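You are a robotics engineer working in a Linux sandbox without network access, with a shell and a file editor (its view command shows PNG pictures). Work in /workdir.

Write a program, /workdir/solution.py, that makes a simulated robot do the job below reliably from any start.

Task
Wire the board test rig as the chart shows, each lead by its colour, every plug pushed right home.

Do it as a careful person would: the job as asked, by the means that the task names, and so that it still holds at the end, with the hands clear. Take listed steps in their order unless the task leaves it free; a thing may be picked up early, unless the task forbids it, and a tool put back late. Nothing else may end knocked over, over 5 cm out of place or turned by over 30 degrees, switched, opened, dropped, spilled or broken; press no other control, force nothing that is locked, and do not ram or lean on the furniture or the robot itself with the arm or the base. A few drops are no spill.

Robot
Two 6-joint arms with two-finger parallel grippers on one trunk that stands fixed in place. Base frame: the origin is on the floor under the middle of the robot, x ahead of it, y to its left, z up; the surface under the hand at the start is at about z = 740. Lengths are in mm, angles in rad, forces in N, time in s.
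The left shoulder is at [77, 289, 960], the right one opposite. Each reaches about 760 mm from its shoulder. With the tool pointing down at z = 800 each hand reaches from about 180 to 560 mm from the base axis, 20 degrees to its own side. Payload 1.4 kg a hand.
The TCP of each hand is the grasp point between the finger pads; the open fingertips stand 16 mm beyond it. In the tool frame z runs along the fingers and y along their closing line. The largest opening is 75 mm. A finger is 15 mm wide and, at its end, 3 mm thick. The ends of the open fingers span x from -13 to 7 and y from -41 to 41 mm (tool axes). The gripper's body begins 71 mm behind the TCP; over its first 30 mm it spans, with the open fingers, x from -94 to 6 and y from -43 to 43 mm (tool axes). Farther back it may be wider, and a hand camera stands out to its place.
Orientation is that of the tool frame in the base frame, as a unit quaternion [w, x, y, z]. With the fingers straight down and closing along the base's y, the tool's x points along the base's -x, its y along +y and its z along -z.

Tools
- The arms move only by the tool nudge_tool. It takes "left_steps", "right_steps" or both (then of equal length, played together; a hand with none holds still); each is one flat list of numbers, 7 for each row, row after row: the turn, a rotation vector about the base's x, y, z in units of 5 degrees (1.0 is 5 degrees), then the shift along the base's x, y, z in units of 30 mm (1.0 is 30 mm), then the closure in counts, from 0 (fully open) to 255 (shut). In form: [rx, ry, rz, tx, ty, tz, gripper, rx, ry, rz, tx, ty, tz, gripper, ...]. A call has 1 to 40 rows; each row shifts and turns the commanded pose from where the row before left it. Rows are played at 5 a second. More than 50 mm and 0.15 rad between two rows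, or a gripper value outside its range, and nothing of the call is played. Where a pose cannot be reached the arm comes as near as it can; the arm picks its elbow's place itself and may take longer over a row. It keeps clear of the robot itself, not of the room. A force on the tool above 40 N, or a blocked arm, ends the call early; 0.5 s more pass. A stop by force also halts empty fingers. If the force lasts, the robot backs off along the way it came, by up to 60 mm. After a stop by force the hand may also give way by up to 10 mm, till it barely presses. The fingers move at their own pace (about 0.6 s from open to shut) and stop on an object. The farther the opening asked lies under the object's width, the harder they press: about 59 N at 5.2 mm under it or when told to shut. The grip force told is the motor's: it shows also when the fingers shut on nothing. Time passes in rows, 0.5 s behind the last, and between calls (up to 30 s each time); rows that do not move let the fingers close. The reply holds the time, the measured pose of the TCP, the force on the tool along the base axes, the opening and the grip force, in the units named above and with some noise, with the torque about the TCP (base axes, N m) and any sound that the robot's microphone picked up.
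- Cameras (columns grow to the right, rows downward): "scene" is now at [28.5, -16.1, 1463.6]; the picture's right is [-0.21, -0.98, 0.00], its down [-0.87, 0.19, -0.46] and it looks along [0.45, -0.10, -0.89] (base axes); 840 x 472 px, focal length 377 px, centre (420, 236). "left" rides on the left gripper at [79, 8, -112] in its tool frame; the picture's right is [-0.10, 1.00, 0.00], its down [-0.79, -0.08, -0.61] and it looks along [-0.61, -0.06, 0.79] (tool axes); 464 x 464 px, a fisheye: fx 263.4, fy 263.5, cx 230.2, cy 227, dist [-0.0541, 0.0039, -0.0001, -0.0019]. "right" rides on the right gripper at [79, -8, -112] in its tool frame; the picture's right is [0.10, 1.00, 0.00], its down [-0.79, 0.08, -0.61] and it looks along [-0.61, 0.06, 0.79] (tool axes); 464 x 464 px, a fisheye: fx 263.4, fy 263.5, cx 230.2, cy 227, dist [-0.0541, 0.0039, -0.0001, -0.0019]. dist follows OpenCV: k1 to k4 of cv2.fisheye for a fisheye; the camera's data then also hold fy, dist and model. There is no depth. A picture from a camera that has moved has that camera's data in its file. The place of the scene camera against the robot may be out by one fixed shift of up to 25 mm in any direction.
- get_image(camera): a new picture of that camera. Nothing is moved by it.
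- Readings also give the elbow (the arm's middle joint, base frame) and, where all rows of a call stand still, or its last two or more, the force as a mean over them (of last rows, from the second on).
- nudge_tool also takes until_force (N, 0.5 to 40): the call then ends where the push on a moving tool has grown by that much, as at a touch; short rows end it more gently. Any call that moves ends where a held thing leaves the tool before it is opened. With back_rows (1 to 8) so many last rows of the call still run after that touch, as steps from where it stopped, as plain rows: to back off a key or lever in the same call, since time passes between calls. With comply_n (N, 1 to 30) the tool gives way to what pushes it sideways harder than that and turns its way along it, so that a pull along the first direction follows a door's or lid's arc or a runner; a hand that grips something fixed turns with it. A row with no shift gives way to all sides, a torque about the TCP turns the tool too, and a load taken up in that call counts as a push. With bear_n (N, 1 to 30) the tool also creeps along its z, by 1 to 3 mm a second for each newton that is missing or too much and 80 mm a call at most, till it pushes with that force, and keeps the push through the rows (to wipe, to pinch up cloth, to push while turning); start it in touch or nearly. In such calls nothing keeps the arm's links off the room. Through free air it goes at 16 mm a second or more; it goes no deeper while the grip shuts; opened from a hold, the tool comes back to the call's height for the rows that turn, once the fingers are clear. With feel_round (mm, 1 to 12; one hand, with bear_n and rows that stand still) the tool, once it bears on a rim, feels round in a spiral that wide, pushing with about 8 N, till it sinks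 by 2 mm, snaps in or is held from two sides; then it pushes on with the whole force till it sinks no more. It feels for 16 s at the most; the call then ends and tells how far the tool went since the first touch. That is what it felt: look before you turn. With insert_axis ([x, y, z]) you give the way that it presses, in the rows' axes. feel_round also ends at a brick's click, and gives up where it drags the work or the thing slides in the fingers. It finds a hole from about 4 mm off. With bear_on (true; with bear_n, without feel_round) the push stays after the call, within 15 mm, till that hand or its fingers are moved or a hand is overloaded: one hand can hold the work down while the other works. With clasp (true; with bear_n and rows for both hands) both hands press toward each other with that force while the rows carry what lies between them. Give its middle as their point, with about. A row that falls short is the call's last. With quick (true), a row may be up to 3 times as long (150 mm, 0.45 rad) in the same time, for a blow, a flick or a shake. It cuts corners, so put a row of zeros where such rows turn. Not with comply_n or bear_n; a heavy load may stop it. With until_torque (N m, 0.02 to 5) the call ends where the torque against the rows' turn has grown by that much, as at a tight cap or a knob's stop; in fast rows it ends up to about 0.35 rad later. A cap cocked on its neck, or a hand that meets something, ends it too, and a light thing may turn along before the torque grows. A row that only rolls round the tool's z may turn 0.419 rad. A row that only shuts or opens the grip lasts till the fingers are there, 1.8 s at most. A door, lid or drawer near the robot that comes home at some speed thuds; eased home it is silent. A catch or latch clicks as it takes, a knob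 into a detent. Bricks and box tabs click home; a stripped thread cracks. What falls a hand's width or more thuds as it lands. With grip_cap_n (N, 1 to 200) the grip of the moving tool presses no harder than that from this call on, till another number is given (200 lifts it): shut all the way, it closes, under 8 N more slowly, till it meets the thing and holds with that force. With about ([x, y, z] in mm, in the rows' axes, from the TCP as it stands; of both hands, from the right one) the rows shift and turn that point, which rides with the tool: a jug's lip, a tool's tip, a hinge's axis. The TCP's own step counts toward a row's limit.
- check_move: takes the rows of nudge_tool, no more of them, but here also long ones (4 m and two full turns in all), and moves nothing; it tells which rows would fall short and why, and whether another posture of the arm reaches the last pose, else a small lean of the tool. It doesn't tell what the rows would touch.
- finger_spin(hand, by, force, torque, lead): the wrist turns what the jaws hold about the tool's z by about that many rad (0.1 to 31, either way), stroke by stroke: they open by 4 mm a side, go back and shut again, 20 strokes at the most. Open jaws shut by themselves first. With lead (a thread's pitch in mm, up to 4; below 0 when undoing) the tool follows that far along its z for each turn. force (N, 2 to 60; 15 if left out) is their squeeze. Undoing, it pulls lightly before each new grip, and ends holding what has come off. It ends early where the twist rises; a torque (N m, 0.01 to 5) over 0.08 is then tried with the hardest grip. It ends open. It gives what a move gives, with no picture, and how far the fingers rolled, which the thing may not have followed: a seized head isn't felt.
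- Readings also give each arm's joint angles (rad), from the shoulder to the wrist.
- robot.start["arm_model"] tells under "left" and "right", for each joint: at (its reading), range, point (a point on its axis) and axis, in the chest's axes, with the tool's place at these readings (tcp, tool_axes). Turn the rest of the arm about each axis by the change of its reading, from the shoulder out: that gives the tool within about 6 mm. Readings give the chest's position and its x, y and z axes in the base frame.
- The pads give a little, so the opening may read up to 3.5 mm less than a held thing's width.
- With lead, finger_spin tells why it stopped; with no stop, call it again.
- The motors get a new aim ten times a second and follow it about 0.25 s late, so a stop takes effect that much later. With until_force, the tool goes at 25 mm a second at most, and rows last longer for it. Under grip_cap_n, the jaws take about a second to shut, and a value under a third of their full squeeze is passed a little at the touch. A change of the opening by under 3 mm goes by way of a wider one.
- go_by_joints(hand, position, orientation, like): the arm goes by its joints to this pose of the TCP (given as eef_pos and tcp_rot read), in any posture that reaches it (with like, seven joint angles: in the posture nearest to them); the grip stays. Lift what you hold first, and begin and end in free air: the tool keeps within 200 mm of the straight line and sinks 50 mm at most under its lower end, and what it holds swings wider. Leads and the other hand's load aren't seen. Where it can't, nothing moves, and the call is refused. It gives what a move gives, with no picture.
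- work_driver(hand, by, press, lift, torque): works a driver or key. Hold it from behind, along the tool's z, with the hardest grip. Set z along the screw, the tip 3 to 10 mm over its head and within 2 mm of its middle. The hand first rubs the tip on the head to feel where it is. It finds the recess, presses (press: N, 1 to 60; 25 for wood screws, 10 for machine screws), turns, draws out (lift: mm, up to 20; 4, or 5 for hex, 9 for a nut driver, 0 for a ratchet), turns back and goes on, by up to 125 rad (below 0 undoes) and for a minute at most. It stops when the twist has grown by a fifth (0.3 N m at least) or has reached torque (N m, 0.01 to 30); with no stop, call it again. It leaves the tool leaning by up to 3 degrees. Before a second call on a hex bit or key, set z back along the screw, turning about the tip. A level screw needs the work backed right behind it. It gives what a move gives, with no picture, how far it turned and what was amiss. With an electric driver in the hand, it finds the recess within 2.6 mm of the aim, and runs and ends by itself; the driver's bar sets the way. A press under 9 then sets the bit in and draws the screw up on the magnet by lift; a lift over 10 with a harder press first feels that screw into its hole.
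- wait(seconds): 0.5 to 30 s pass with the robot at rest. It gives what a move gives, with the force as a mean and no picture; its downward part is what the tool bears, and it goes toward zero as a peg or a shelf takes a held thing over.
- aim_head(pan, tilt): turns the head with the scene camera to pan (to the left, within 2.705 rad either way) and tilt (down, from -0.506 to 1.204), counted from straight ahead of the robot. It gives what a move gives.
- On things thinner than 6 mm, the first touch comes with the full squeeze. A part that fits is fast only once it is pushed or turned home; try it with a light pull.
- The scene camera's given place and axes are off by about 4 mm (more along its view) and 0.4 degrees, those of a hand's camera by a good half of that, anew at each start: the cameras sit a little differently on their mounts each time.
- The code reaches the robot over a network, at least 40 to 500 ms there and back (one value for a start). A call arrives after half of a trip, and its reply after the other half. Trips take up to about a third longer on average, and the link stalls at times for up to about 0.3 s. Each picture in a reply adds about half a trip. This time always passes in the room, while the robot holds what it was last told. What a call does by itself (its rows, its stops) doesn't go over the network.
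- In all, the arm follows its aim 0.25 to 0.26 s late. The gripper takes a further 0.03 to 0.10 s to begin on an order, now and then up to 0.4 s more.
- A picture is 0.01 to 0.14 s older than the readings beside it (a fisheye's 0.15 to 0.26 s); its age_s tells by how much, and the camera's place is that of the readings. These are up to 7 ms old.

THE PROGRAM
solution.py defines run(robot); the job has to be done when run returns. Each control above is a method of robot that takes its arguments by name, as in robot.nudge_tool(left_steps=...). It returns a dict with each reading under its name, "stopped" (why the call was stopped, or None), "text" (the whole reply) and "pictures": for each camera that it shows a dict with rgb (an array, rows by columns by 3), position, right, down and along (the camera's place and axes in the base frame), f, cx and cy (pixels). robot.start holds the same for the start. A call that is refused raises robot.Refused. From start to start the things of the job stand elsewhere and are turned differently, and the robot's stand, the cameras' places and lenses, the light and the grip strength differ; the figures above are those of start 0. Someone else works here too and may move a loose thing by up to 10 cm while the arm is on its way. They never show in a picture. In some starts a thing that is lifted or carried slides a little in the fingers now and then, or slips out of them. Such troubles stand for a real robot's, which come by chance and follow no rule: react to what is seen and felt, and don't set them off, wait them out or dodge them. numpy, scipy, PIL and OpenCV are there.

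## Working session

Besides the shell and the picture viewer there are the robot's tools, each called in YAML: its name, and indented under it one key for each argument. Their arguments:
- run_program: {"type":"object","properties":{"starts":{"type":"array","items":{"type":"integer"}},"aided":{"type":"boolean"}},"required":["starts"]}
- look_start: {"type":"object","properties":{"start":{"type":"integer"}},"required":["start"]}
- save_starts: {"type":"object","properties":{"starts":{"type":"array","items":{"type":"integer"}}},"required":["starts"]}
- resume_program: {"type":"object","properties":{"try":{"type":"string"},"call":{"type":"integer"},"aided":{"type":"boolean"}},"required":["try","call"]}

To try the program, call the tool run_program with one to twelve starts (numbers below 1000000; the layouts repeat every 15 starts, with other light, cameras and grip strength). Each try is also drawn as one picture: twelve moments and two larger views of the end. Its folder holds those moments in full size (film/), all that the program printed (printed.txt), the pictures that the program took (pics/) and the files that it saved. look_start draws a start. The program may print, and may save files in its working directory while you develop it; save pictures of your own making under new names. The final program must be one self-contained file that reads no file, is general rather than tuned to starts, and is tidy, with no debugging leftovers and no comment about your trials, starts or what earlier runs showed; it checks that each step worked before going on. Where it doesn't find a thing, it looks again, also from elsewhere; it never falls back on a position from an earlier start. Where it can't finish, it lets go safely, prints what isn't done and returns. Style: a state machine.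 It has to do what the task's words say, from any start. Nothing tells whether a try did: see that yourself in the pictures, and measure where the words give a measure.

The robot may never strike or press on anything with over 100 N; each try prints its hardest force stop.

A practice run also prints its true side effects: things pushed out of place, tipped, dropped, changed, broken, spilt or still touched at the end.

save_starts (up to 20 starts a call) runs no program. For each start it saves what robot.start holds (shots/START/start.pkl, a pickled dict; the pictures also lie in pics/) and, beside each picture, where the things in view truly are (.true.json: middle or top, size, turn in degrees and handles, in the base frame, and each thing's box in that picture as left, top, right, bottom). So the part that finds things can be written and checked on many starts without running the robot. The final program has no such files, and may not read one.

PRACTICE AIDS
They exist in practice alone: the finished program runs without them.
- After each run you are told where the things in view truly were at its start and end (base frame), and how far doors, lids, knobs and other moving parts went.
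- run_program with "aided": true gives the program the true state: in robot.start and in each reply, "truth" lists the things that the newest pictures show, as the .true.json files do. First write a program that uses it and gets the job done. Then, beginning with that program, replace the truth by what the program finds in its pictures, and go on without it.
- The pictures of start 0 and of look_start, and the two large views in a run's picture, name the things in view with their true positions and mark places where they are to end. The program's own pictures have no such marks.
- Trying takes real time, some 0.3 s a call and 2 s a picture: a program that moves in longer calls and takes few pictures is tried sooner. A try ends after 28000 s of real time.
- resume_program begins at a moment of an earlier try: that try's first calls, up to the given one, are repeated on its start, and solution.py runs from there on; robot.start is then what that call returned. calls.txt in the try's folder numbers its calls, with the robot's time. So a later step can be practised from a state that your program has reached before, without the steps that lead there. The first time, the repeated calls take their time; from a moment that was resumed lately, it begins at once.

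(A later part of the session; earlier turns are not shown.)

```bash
    if isinstance(o,(Pose,Chain)): return ('__obj',type(o).__name__,_enc(o.__dict__))
    if isinstance(o,tuple) and hasattr(o,'_fields'): return ('__nt',type(o).__name__,[_enc(x) for x in o])
    if isinstance(o,dict): return {k:_enc(v) for k,v in o.items()}
    if isinstance(o,list): return [_enc(v) for v in o]
    return o
def _dec(o,arms):
    if isinstance(o,tuple) and o and isinstance(o[0],str):
        if o[0]=='__rec': return _REC
        if o[0]=='__arm': return arms[o[1]]
        if o[0]=='__obj': c=globals()[o[1]]; x=c.__new__(c); x.__dict__=_dec(o[2],arms); return x
        if o[0]=='__nt': return globals()[o[1]](*[_dec(x,arms) for x in o[2]])
    if isinstance(o,dict): return {k:_dec(v,arms) for k,v in o.items()}
    if isinstance(o,list): return [_dec(v,arms) for v in o]
    return o
_CKS={}
def dbg(*a,view=None,draw=None,job=None):
    if _LOG is None: return
    s=' '.join(f'{x:.2f}' if isinstance(x,(float,np.floating)) else str(x) for x in a).replace('np.float64','').replace('array','')
    _LOG.write(f'{_REC.n:4d} {_REC.t:5.0f} {s}\n'); _LOG.flush()
    if view is not None:
        d=_keep(view); d['tag']+=str(a[0])[:6]+' '
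        for parts,pose in ([draw] if isinstance(draw,tuple) else draw or []):
            d['draw'].append(view.project(pose(outline(view,parts,pose)[0])))
    if job is not None:
        _CKS.setdefault(_REC.n,(a[1],_enc(job.__dict__),{m.hand:_enc(m.__dict__) for m in job.arms}))
def _save():
    _pk.dump(dict(views=list(_VIEWS.values()),calls=_REC.calls,start={k:v for k,v in _REC.start.items() if k!='pictures'}),open('log.pkl','wb'))
    _pk.dump(_CKS,open('cks.pkl','wb'))
_run=run
def run(robot):
    global _REC,_LOG
    _LOG=open('dbg.txt','w'); t0=time.process_time()
    try:
        if 'CK' in globals():
            n,(state,jd,ad)=_pk.loads(CK); _REC=Rec(robot,n)
            arms={h:Arm.__new__(Arm) for h in HANDS}
            for h in HANDS: arms[h].__dict__=_dec(ad[h],arms)
            job=Job.__new__(Job); job.__dict__=_dec(jd,arms)
            Job.find_rig=lambda self: getattr(self,state)
            if 'experiment' in globals(): experiment(job)
            else: job.run()
        else:
            _REC=Rec(robot); _run(_REC)
    except Exception:
        dbg('CRASH',_tb.format_exc()); print(_tb.format_exc()[-400:])
    finally: dbg('cpu',time.process_time()-t0); _save()
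E
cat > dev/mk.sh <<'E'
#!/bin/bash
# usage: mk.sh [run call [experiment]]
cd /workdir
cat src/*.py dev/harness.py > solution.py
if [ -n "$2" ]; then python3 -c "
import base64,pickle
c=pickle.load(open('runs/$1/cks.pkl','rb'))[$2]
print('import base64; CK=base64.b64decode(%r)'%base64.b64encode(pickle.dumps(($2,c))))" >> solution.py; fi
if [ -n "$3" ]; then cat dev/$3.py >> solution.py; fi
python3 -m py_compile solution.py
E
python3 - <<'E'
s=open('/workdir/dev/lib.py').read()
s=s.replace("exec(compile(src,'built','exec'),globals())","def dbg(*a,**k): pass\nexec(compile(src,'built','exec'),globals())")
s=s.replace("        if k is not None:\n","        if 'tool' in d:\n").replace("gripper_parts(d['gap']),7,","gripper_parts(d['gap']),3,")
open('/workdir/dev/lib.py','w').write(s)
E
cat > dev/sheet.py <<'E'
from lib import *
run=sys.argv[1]; mode=sys.argv[2]; V,L=load(run); ns=[]
for a in sys.argv[3:]:
    if '-' in a: lo,hi=map(int,a.split('-')); ns+=[n for n in V if lo<=n<=hi]
    elif a.isdigit(): ns.append(int(a))
    else: ns+=[n for n in V if a in V[n].d['tag']]
ims=[]
for n in ns or list(V):
    v=V[n]; D=[d for d in v.d.get('draw',[]) if len(d)]; hand=v.fisheye is not None
    if mode=='z': c=D[-1].mean(0) if D else np.array([232,215]); half,S=40,3
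    else: c=v.size/2 if hand else v.project(np.array([-60.,0,0])); half,S=(232,1) if hand else (155,1.5)
    M=np.array([[S,0,S*(half-c[0])],[0,S,S*(half-c[1])]],float)
    im=cv2.warpAffine(bgr(v.rgb,.7),M,(int(2*half*S),)*2,flags=cv2.INTER_CUBIC)
    for d in D:
        for p in (d@M[:,:2].T+M[:,2])[::1 if mode=='z' else 2]: cv2.circle(im,(int(p[0]*16),int(p[1]*16)),6,(255,255,255),-1,cv2.LINE_AA,4)
    ims.append(im[::-1,::-1].copy() if hand else im)
mont(ims,4 if mode=='f' else 8,'/workdir/v/a.png',1,[f"{n} {V[n].d['tag']}" for n in ns or list(V)])
E
cd dev; python3 s3.py | cut -c1-220; python3 h1.py | cut -c1-110 | grep -v red; cd ..; dev/mk.sh
```

```text
1 0.7 [-3.   3.9  0.5] red 0.69 1 0 | red 0.67 1 2 | blua 0.74 0 1 | bluc 0.72 0 1 | yel 0.58 1 -1 | yel 0.58 1 -1
2 0.7 [-1.9  2.6  0.2] red 0.76 0 -0 | red 0.74 0 2 | bla 0.46 3 -1 | bla 0.43 4 -1 | blua 0.78 1 -0 | bluc 0.77 0 -0 | yel 0.63 2 -1 | yel 0.62 0 -1
3 0.8 [ 4.3 -3.4  0. ] red 0.77 0 1 | red 0.75 1 -2 | bla 0.50 3 -1 | bla 0.47 4 3 | bluc 0.79 0 -0 | blua 0.79 0 -0 | yel 0.67 2 1 | yel 0.66 1 0
4 0.6 [-3.7 -7.1  0.5] red 0.67 1 0 | red 0.65 1 0 | blua 0.73 1 1 | bluc 0.69 1 1 | yel 0.58 0 -1 | yel 0.53 1 -1
5 0.5 [5.5 3.8 0.5] red 0.66 2 -2 | red 0.65 1 0 | blua 0.70 0 -0 | blua! 0.69 1 1 | yel 0.53 1 -1 | yel 0.52 2 -1
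6 0.6 [1.4 3.3 0.5] red 0.71 0 -2 | red 0.69 1 -2 | bla 0.47 8 -179 | blua 0.76 0 -0 | blua! 0.74 2 -3 | yel 0.67 1 1 | yel 0.65 2 1
7 0.5 [-3.6  1.   0.2] red 0.69 1 0 | red 0.68 0 -2 | bla 0.48 0 1 | bla 0.46 1 -2 | blua 0.77 1 -1 | bluc 0.75 1 -1 | yel 0.60 1 -1 | yel 0.58 2 -3
8 0.6 [-0.   2.6  0.2] red 0.75 0 -1 | red 0.72 1 -1 | bla 0.55 0 -1 | bla 0.43 10 -180 | bluc 0.76 1 -1 | blua 0.74 0 -2 | yel 0.64 0 -0 | yel 0.62 1 -0
9 0.7 [ 4.5 -2.   0.2] red 0.74 1 -1 | red 0.72 2 -1 | bla 0.59 0 2 | bla 0.52 4 -1 | blua 0.79 1 0 | bluc 0.78 0 0 | yel 0.66 2 1 | yel 0.66 1 1
10 0.5 [0.3 5.4 0.5] red 0.67 2 -3 | red 0.66 0 1 | blua! 0.74 1 1 | blua 0.71 1 -1 | yel 0.53 1 2 | yel 0.51 1 2
11 0.4 [3.3 8.  0.5] red 0.66 2 2 | red 0.64 1 0 | blua 0.69 0 -1 | bluc 0.67 1 -1 | yel 0.51 0 -1 | yel 0.48 0 -1
12 0.6 [2.8 4.4 0.2] red 0.63 1 0 | red 0.63 1 0 | bla 0.53 4 -3 | bla 0.48 3 -2 | blua 0.70 2 -1 | blua! 0.69 0 1 | yel 0.59 3 -2 | yel 0.56 1 -2
3 yellow jack 0.88 [ -28.03 -264.06    5.5 ] -> [ -28.75 -263.96    5.5 ] -2.3 share 0.95 [0.31 0.16] cam [-18
3 yellow jack 0.87 [ -30.99 -317.99    5.5 ] -> [ -31.7  -318.51    5.5 ] -2.9 share 0.92 [0.3  0.12] cam [-18
re 5 True
5 yellow jack 0.91 [ -26.03 -263.06    5.5 ] -> [ -25.7  -262.96    5.5 ] -2.1 share 1.0 [0.31 0.15] cam [-174
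5 yellow jack 0.89 [ -28.07 -319.47    5.5 ] -> [ -28.76 -318.78    5.5 ] -2.9 share 0.95 [0.3  0.11] cam [-17
re 7 True
7 yellow jack 0.9 [ -25.03 -263.02    5.5 ] -> [ -25.71 -262.9     5.5 ] -2.3 share 0.94 [0.31 0.15] cam [-173
7 yellow jack 0.87 [ -28.07 -319.47    5.5 ] -> [ -28.67 -318.56    5.5 ] -3.0 share 1.0 [0.28 0.11] cam [-173
32 blue usb-a 0.76 [-53.59 -15.88   4.5 ] -> [-54.33 -16.45   4.49] 13.9 share 0.94 [0.11 0.12] cam [-123.11  
32 blue usb-c 0.69 [-71.24 -77.51   4.5 ] -> [-69.01 -76.63   4.5 ] -166.9 share 0.87 [0.27 0.11] cam [-123.11
61 black barrel 0.86 [-164.44   -8.46    6.  ] -> [-164.22   -9.09    6.  ] -19.1 share 0.71 [0.27 0.18] cam [
61 black barrel 0.78 [-183.32  -61.5     6.  ] -> [-181.57  -63.84    6.  ] -22.5 share 0.54 [0.43 0.21] cam [
61 blue usb-a 0.87 [-57.02 -12.93   4.5 ] -> [-56.15 -14.47   4.5 ] 12.2 share 0.88 [0.66 0.67] cam [-311.01  
61 blue usb-c 0.58 [-21.53 -77.64   4.5 ] -> [-25.07 -78.2    4.5 ] -20.6 share 0.41 [2.48 1.57] cam [-311.01 
63 black barrel 0.86 [-167.09   -8.35    6.  ] -> [-165.72   -8.51    6.  ] -19.4 share 0.58 [0.29 0.17] cam [
63 black barrel 0.78 [-183.58  -60.32    6.  ] -> [-182.87  -61.95    6.  ] -19.0 share 0.69 [0.43 0.21] cam [
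65 black barrel 0.82 [-165.39   -8.14    6.  ] -> [-164.85   -8.9     6.  ] -19.0 share 0.46 [0.32 0.18] cam [
65 black barrel 0.77 [-183.13  -61.03    6.  ] -> [-182.47  -62.48    6.  ] -18.8 share 0.66 [0.41 0.21] cam [
```

```bash
cd /workdir; wc -l src/*; cat src/a_head.py src/b_geom.py src/c_rig.py
```

```text
   19 src/a_head.py
  198 src/b_geom.py
  192 src/c_rig.py
  147 src/d_plugs.py
  255 src/e_arm.py
  396 src/f_job.py
 1207 total
"""Wire the board test rig as its chart shows.

Everything is planned in the rig's frame: x into the front panels, y to the left along them,
z up from the bench, origin under the PHONE port.  Lengths are in mm, angles in rad.
The arms' readings are some degrees off, so each hand picture is registered to the panels,
and that gives the hand's true pose.
"""
import time
from collections import namedtuple

import cv2
import numpy as np
from scipy import ndimage
from scipy.spatial.transform import Rotation

BENCH_Z = 740.0
HANDS = ("left", "right")
X, Y, Z = np.eye(3)


# ---------------------------------------------------------------- poses and cameras

def turn(rotvec):
    return Rotation.from_rotvec(rotvec).as_matrix()


def unit(v):
    return v / (np.linalg.norm(v, axis=-1, keepdims=True) + 1e-12)


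def wrap(angle):
    return (angle + np.pi) % (2 * np.pi) - np.pi


class Pose:
    """A rigid placement: the axes as the columns of R, the origin at p."""

    def __init__(self, R, p):
        self.R, self.p = np.asarray(R, float), np.asarray(p, float)

    def __matmul__(self, other):
        return Pose(self.R @ other.R, self.R @ other.p + self.p)

    def __call__(self, points):
        return np.asarray(points, float) @ self.R.T + self.p

    def inv(self):
        return Pose(self.R.T, -self.R.T @ self.p)

    def moved(self, step):
        """Turned about its own origin by step[:3] and shifted by step[3:6], in the outer axes."""
        return Pose(turn(step[:3]) @ self.R, self.p + step[3:6])

    def shifted(self, shift):
        return Pose(self.R, self.p + shift)

    def step_to(self, other):
        return np.r_[Rotation.from_matrix(other.R @ self.R.T).as_rotvec(), other.p - self.p]


ORIGIN = Pose(np.eye(3), np.zeros(3))


class View:
    """A picture with its lens and its camera's pose."""

    def __init__(self, picture):
        self.rgb = np.asarray(picture["rgb"])[..., :3].astype(np.float32)
        self.smooth = cv2.GaussianBlur(self.rgb, (0, 0), 0.7)
        self.focal = np.array([picture["f"], picture.get("fy", picture["f"])])
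        self.centre = np.array([picture["cx"], picture["cy"]])
        self.fisheye = picture.get("dist") if picture.get("model") == "fisheye" else None
        axes = np.array([picture[k] for k in ("right", "down", "along")]).T
        self.told = Pose(Rotation.from_matrix(axes).as_matrix(), picture["position"])
        self.pose = self.told
        self.size = np.array(self.rgb.shape[1::-1])
        self.hidden = np.zeros(self.rgb.shape[:2], bool)

    def bend(self, angle):
        k, a = self.fisheye, np.minimum(angle * angle, 1.7)
        return 1 + a * (k[0] + a * (k[1] + a * (k[2] + a * k[3])))

    def project(self, points, pose=None):
        pose = pose or self.pose
        q = (np.asarray(points, float) - pose.p) @ pose.R
        if self.fisheye is None:
            return self.centre + self.focal * q[..., :2] / np.maximum(q[..., 2:], 1e-3)
        r = np.hypot(q[..., 0], q[..., 1]) + 1e-9
        angle = np.arctan2(r, q[..., 2])
        return self.centre + self.focal * q[..., :2] * (angle * self.bend(angle) / r)[..., None]

    def rays(self, pixels):
        flat = (np.asarray(pixels, float) - self.centre) / self.focal
        r = np.linalg.norm(flat, axis=-1, keepdims=True) + 1e-9
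        angle = np.arctan(r) if self.fisheye is None else r
        for _ in range(0 if self.fisheye is None else 6):
            angle = r / self.bend(angle)
        return np.concatenate([flat * np.sin(angle) / r, np.cos(angle)], -1) @ self.pose.R.T

    def on_level(self, pixels, height):
        """Where the pixels' rays meet a level plane."""
        rays = self.rays(pixels)
        return self.pose.p + rays * (height - self.pose.p[2]) / np.minimum(rays[..., 2:], -1e-3)

    def sample(self, image, pixels, mode=cv2.INTER_LINEAR):
        pixels = np.clip(pixels, -1e4, 1e4).astype(np.float32)
        if pixels.ndim == 2:
            return self.sample(image, pixels[:, None], mode)[:, 0]
        return cv2.remap(image, pixels[..., 0], pixels[..., 1], mode, borderMode=cv2.BORDER_REPLICATE)

    def sees(self, pixels):
        inside = ((pixels > 3) & (pixels < self.size - 4)).all(-1)
        at = np.clip(pixels, 0, self.size - 1).astype(int)
        return inside & ~self.hidden[at[..., 1], at[..., 0]]

    def cover(self, parts, margin, pose=None):
        """The pixels that the convex parts cover, widened by the margin."""
        pose = pose or self.pose
        mask = np.zeros(self.rgb.shape[:2], np.uint8)
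        for part in parts:
            part = np.asarray(part, float)
            part = part[(part - pose.p) @ pose.R[:, 2] > 5]
            if len(part) > 2:
                outline = np.clip(self.project(part, pose), -5000, 5000).round().astype(np.int32)
                cv2.fillConvexPoly(mask, cv2.convexHull(outline), 1)
        return cv2.dilate(mask, disc(margin)) > 0


def disc(radius):
    return cv2.getStructuringElement(cv2.MORPH_ELLIPSE, (2 * radius + 1, 2 * radius + 1))


def tones(rgb):
    """Brightness, redness and blueness on a log scale, so that shade changes only the first."""
    log = np.log(np.asarray(rgb, np.float32) + 15)
    return np.stack([0.6 * log.mean(-1), log[..., 0] - log[..., 1], log[..., 2] - log[..., 1]], -1)


def search_best(score, spread, rounds=8, tries=120):
    """Cross-entropy search for the step, of about the given spread, that scores highest."""
    rng = np.random.default_rng(0)
    spread = np.asarray(spread, float)
    mean, width = np.zeros(len(spread)), np.ones(len(spread))
    for _ in range(rounds):
        steps = mean + width * rng.standard_normal((tries, len(spread)))
        scores = np.array([score(s * spread) for s in steps]) - 0.004 * (steps ** 2).sum(1)
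        best = steps[np.argsort(-scores)[:tries // 10]]
        mean, width = best.mean(0), 0.7 * best.std(0) + 0.3 * width
    return mean * spread



def find_edges(view, image, pixels, normals, steps, reach):
    """Along each normal, the offset and strength of the sharpest change of the image in the sense of the step."""
    along = np.arange(-reach - 1, reach + 1.01, 0.5)
    lines = pixels[:, None] + along[:, None] * normals[:, None]
    aside = (normals[:, ::-1] * [-1, 1])[:, None]
    profile = sum(view.sample(image, lines + k * aside, cv2.INTER_CUBIC) for k in (-1, 0, 1)) / 3
    change = np.atleast_3d(profile[:, 2:] - profile[:, :-2])
    match = np.einsum("nsc,nc->ns", change, unit(steps))
    row, k = np.arange(len(pixels)), match[:, 1:-1].argmax(1) + 1
    before, peak, after = match[row, k - 1], match[row, k], match[row, k + 1]
    found = (peak >= np.maximum(before, after)) & (peak > 0.6 * np.linalg.norm(change[row, k], axis=1))
    return along[1:-1][k] + 0.25 * (before - after) / np.minimum(before - 2 * peak + after, -1e-6), peak * found


def outline(view, parts, pose, spacing=1.5):
    """Points on the outline of convex parts, in the parts' own frame, and the outward normals in the picture."""
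    hulls = []
    for part in parts:
        pixels = view.project(pose(part)).astype(np.float32)
        order = cv2.convexHull(pixels, returnPoints=False)[:, 0]
        hulls.append((part[order], pixels[order]))
    points, normals = [], []
    for corners, pixels in hulls:
        corners, sides = np.vstack([corners, corners[:1]]), np.roll(pixels, -1, 0) - pixels
        ends = np.r_[0, np.cumsum(np.linalg.norm(sides, axis=1))]
        for at in np.arange(spacing / 2, ends[-1], spacing):
            k = np.searchsorted(ends, at, "right") - 1
            share = (at - ends[k]) / (ends[k + 1] - ends[k])
            pixel = [float(v) for v in pixels[k] + share * sides[k]]
            if all(cv2.pointPolygonTest(other, pixel, True) < -1.5 for _, other in hulls if other is not pixels):
                points.append(corners[k] + share * (corners[k + 1] - corners[k]))
                normals.append(unit(sides[k])[::-1] * [1, -1])
    return np.array(points).reshape(-1, 3), np.array(normals).reshape(-1, 2)


Fit = namedtuple("Fit", "pose covariance share")


def fit_outline(view, image, parts, guess, spread, wanted, start=None, reaches=(4, 3, 2, 2)):
    """The pose at which the parts' outline lies where the image falls off.  The spread is in the guess's own
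    axes, and wanted picks the points of the outline that count."""
    prior = np.diag(1 / np.r_[spread, 0.25] ** 2)
    total = np.r_[ORIGIN.step_to(guess.inv() @ (start or guess)), 0]
    for reach in reaches:
        pose = guess @ ORIGIN.moved(total)
        points, normals = outline(view, parts, pose)
        pixels = view.project(pose(points))
        keep = view.sees(pixels) & wanted(points)
        if keep.sum() < 12:
            return Fit(pose, np.diag(np.square(spread)), 0.0)
        points, normals, pixels = points[keep], normals[keep], pixels[keep]
        offsets, strength = find_edges(view, image, pixels, normals, -np.ones((len(points), 1)), reach)
        slopes = [((view.project((guess @ ORIGIN.moved(total[:6] + 1e-4 * e))(points)) - pixels) * normals).sum(1) / 1e-4
                  for e in np.eye(6)]
        slopes = np.stack(slopes + [np.ones(len(points))], 1)  # the last unknown: blur widens or thins the outline
        found, sigma = strength > 2, 0.2 + 0.05 * reach + 1.5 / np.maximum(strength, 1)
        step, total[6] = np.zeros(7), 0
        for k in range(10):
            misfit = (slopes @ step - offsets) / sigma
            weights = found / (sigma * (1 + (misfit / max(1.7, 1.5 * reach * 0.75 ** k)) ** 2)) ** 2 / 3
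            information = slopes.T @ (weights[:, None] * slopes) + prior
            step = np.linalg.solve(information, slopes.T @ (weights * offsets) - prior @ total)
        total += step
    share = np.mean(found & (np.abs(slopes @ step - offsets) < 0.8))
    return Fit(guess @ ORIGIN.moved(total), np.linalg.inv(information)[:6, :6], share)

# ---------------------------------------------------------------- the rig

Box = namedtuple("Box", "y width height depth colour")
Port = namedtuple("Port", "box y kind")

BOXES = {
    "supply": Box(271, 118.5, 84, 110, (175, 170, 155)),
    "meter": Box(143, 98.5, 74, 110, (25, 85, 135)),
    "programmer": Box(25, 98.5, 64, 100, (170, 55, 35)),
    "tester": Box(-138, 188.5, 64, 160, (42, 46, 43)),
    "speaker": Box(-292, 81, 84, 90, (95, 95, 92)),
}
PORTS = {
    "supply 12 V": Port("supply", 299, "barrel"),
    "supply 4 V": Port("supply", 243, "barrel"),
    "meter IN": Port("meter", 168, "barrel"),
    "meter OUT": Port("meter", 118, "barrel"),
    "programmer PC": Port("programmer", 50, "usb-a"),
    "programmer PHONE": Port("programmer", 0, "usb-a"),
    "tester POWER": Port("tester", -69, "barrel"),
    "tester DATA": Port("tester", -115, "usb-c"),
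    "tester MIC": Port("tester", -161, "jack"),
    "tester AUDIO": Port("tester", -207, "jack"),
    "speaker IN": Port("speaker", -292, "jack"),
}
HOLES = {"barrel": (6.3, 6.3), "jack": (4.3, 4.3), "usb-a": (12.8, 5.3), "usb-c": (9.2, 3.4)}
DISPLAYS = {"supply": (86.3, 55.9, 79.9, (25, 30, 25)), "meter": (72, 55.9, 69.8, (100, 112, 75))}
PORT_Z, RING_RADIUS, FOOT = 30.0, 10.5, 2.0
RING_COLOUR, MAT_COLOUR = np.array([135., 135, 130]), np.array([90., 110, 80])


def box_corners(box):
    return np.array([(x, box.y + s * box.width / 2, z)
                     for x in (0, box.depth) for s in (-1, 1) for z in (0, box.height)])


def port_pose(name, depth=0.0, roll=0.0):
    return Pose(turn(roll * X), [depth, PORTS[name].y, PORT_Z])


def rig_edges():
    """Points on the rig's edges, with direction, outward side, colour step and spread in pixels."""
    rows = []

    def line(start, end, outward, inner, outer, spread):
        start, end = np.array(start, float), np.array(end, float)
        count = max(3, int(np.linalg.norm(end - start) / 6))
        for t in (np.arange(count) + 0.5) / count:
            rows.append([*(start + t * (end - start)), *unit(end - start), *outward, *(outer - inner), spread])

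    for port in PORTS.values():
        for angle in np.radians(np.arange(45, 316, 15)):
            outward = np.sin(angle) * Y + np.cos(angle) * Z
            rows.append([*(port.y * Y + PORT_Z * Z + RING_RADIUS * outward), *np.cross(X, outward), *outward,
                         *(BOXES[port.box].colour - RING_COLOUR), 0.25])
        width, height = HOLES[port.kind]
        for angle in np.radians(np.arange(0, 360, 45 if width == height else 90)):
            outward = np.sin(angle) * Y + np.cos(angle) * Z
            rows.append([*(port.y * Y + PORT_Z * Z + outward * [0, width / 2, height / 2]), *np.cross(X, outward),
                         *outward, *RING_COLOUR, 0.3])
    for name, box in BOXES.items():
        colour, top = np.array(box.colour, float), box.height
        left, right = box.y + box.width / 2, box.y - box.width / 2
        line((0, left - 5, FOOT), (0, right + 5, FOOT), -Z, colour, MAT_COLOUR, 0.7)
        if name != "supply":
            line((0, left - 5, top), (0, right + 5, top), Z, colour, 1.25 * colour, 1.2)
        for y, outward in ((left, Y), (right, -Y)):
            line((0, y, FOOT + 5), (0, y, top - 5), outward, colour, 0.45 * colour + 0.15 * MAT_COLOUR, 1.2)
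        if name in DISPLAYS:
            width, low, high, screen = DISPLAYS[name]
            left, right, screen = box.y + width / 2, box.y - width / 2, np.array(screen, float)
            for z, outward in ((low, -Z), (high, Z)):
                line((0, left - 3, z), (0, right + 3, z), outward, screen, colour, 0.35)
            for y, outward in ((left, Y), (right, -Y)):
                line((0, y, low + 3), (0, y, high - 3), outward, screen, colour, 0.35)
    rows = np.array(rows)
    return rows[:, 0:3], rows[:, 3:6], rows[:, 6:9], rows[:, 9:12], rows[:, 12]


def rig_patches():
    """Points on the panels, on the tops and on the mat before them, with the tones they should show."""
    points, colours = [], []
    for y in np.arange(-360, 360, 6.0):
        for x in (-9, -18, -27):
            points.append((x, y, 0))
            colours.append(MAT_COLOUR)
        for name, box in BOXES.items():
            if abs(y - box.y) > box.width / 2:
                continue
            width, low, high, screen = DISPLAYS.get(name, (0, 0, 0, None))
            for z in np.arange(FOOT + 2.5, box.height, 5):
                on_ring = any(np.hypot(y - p.y, z - PORT_Z) < RING_RADIUS for p in PORTS.values())
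                on_screen = abs(y - box.y) < width / 2 and low < z < high
                points.append((0, y, z))
                colours.append(RING_COLOUR if on_ring else screen if on_screen else box.colour)
            for x in (8, 24, 40):
                points.append((x, y, box.height))
                colours.append(1.2 * np.array(box.colour))
    return np.array(points, float), tones(np.array(colours, float))


EDGES, PATCHES = rig_edges(), rig_patches()


def rig_likeness(view, pose, image):
    """Correlation between the rig's colours and the toned picture, seen from that pose."""
    pixels = view.project(PATCHES[0], pose)
    seen = view.sees(pixels)
    if seen.sum() < 120:
        return 0.0
    at = pixels[seen].round().astype(int)
    found, wanted = image[at[:, 1], at[:, 0]], PATCHES[1][seen]
    found, wanted = found - found.mean(0), wanted - wanted.mean(0)
    return float((found * wanted).sum() / np.sqrt((found ** 2).sum() * (wanted ** 2).sum() + 1e-9))


def fit_rig_edges(view, guess, spread):
    """The camera pose at which the rig's edges lie on the picture's, its covariance, and the share that fits."""
    pose = view.pose
    prior = np.diag(1 / np.r_[spread, 0.3] ** 2)
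    for reach in (7, 5, 3, 2, 2):
        seen = view.sees(view.project(EDGES[0], pose))
        if seen.sum() < 40:
            return pose, np.diag(spread ** 2), 0.0
        points, along, outward, steps, sigma = (column[seen] for column in EDGES)
        pixels = view.project(points, pose)
        normals = unit(view.project(points + 0.5 * along, pose) - pixels)[:, ::-1] * [1, -1]
        normals *= np.sign(((view.project(points + 0.5 * outward, pose) - pixels) * normals).sum(1))[:, None]
        offsets, strength = find_edges(view, view.smooth, pixels, normals, steps, reach)
        found = strength > 2
        slopes = [((view.project(points, pose.moved(1e-4 * e)) - pixels) * normals).sum(1) / 1e-4 for e in np.eye(6)]
        slopes = np.stack(slopes + [np.sign(steps.sum(1))], 1)  # the last unknown: bright sides bleed into dark ones
        step, sigma, so_far = np.zeros(7), sigma + 0.04 * reach, np.r_[guess.step_to(pose), 0]
        for k in range(12):
            misfit = (slopes @ step - offsets) / sigma
            weights = found / (sigma * (1 + (misfit / max(1.7, 1.5 * reach * 0.8 ** k)) ** 2)) ** 2
            information = slopes.T @ (weights[:, None] * slopes) / 4 + prior
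            step = np.linalg.solve(information, slopes.T @ (weights * offsets) / 4 - prior @ so_far)
        pose = pose.moved(step)
    sharp = sigma < 0.5
    share = (found & (np.abs(slopes @ step - offsets) < 0.7))[sharp].sum() / max(sharp.sum(), 40)
    return pose, np.linalg.inv(information)[:6, :6], share


def register(view, guess, spread):
    """Set the view's pose in the rig's frame from the panels.  Gives its covariance, or None if they aren't found."""
    spread = np.asarray(spread, float)
    image = cv2.GaussianBlur(tones(view.rgb), (0, 0), 1.5)
    for search in (spread[0] > 0.02, True):
        view.pose = guess
        if search:
            spread = np.maximum(spread, [0.025] * 3 + [4] * 3)
            view.pose = guess.moved(search_best(lambda s: rig_likeness(view, guess.moved(s), image), spread))
        pose, covariance, share = fit_rig_edges(view, guess, spread)
        view.share, view.likeness = share, rig_likeness(view, pose, image)
        if share > 0.5 and view.likeness > 0.3:
            view.pose = pose
            return covariance
    view.pose = guess
    return None



def locate_rig(view):
    """The rig's pose in the base frame, from a picture of the head; sets the view's pose in the rig's frame."""
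    image = cv2.GaussianBlur(tones(view.rgb), (0, 0), 1.0)
    red = cv2.morphologyEx((image[..., 1] > 0.55).astype(np.uint8), cv2.MORPH_OPEN, disc(3))
    _, _, stats, centres = cv2.connectedComponentsWithStats(red)
    programmer = BOXES["programmer"]

    def placed(spot, step):
        R = turn(step[0] * Z)
        return Pose(R, spot + step[1:] - R @ [30, programmer.y, programmer.height - 10])

    def likeness(spot, step):
        return rig_likeness(view, placed(spot, step).inv() @ view.told, image)

    view.pose, tried = view.told, []
    for spot in view.on_level(centres[1:][stats[1:, cv2.CC_STAT_AREA] > 150], BENCH_Z + programmer.height - 10):
        for yaw in np.radians(np.arange(-100, 101, 8)):
            tried.append((likeness(spot, np.array([yaw, 0, 0, 0])), yaw, spot))
    for _, yaw, spot in sorted(tried, key=lambda entry: -entry[0])[:3]:
        first = np.array([yaw, 0, 0, 0])
        step = first + search_best(lambda s: likeness(spot, first + s), [0.08, 15, 15, 8], rounds=10)
        view.pose = guess = placed(spot, step).inv() @ view.told
        pose, _, view.share = fit_rig_edges(view, guess, np.array([0.007, 0.007, 0.02, 12, 12, 12]))
        view.likeness = rig_likeness(view, pose, image)
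        if view.share > 0.3 and view.likeness > 0.5:
            view.pose, rig = pose, view.told @ pose.inv()
            return Pose(turn(np.arctan2(rig.R[1, 0], rig.R[0, 0]) * Z), [*rig.p[:2], BENCH_Z])
    return None
```

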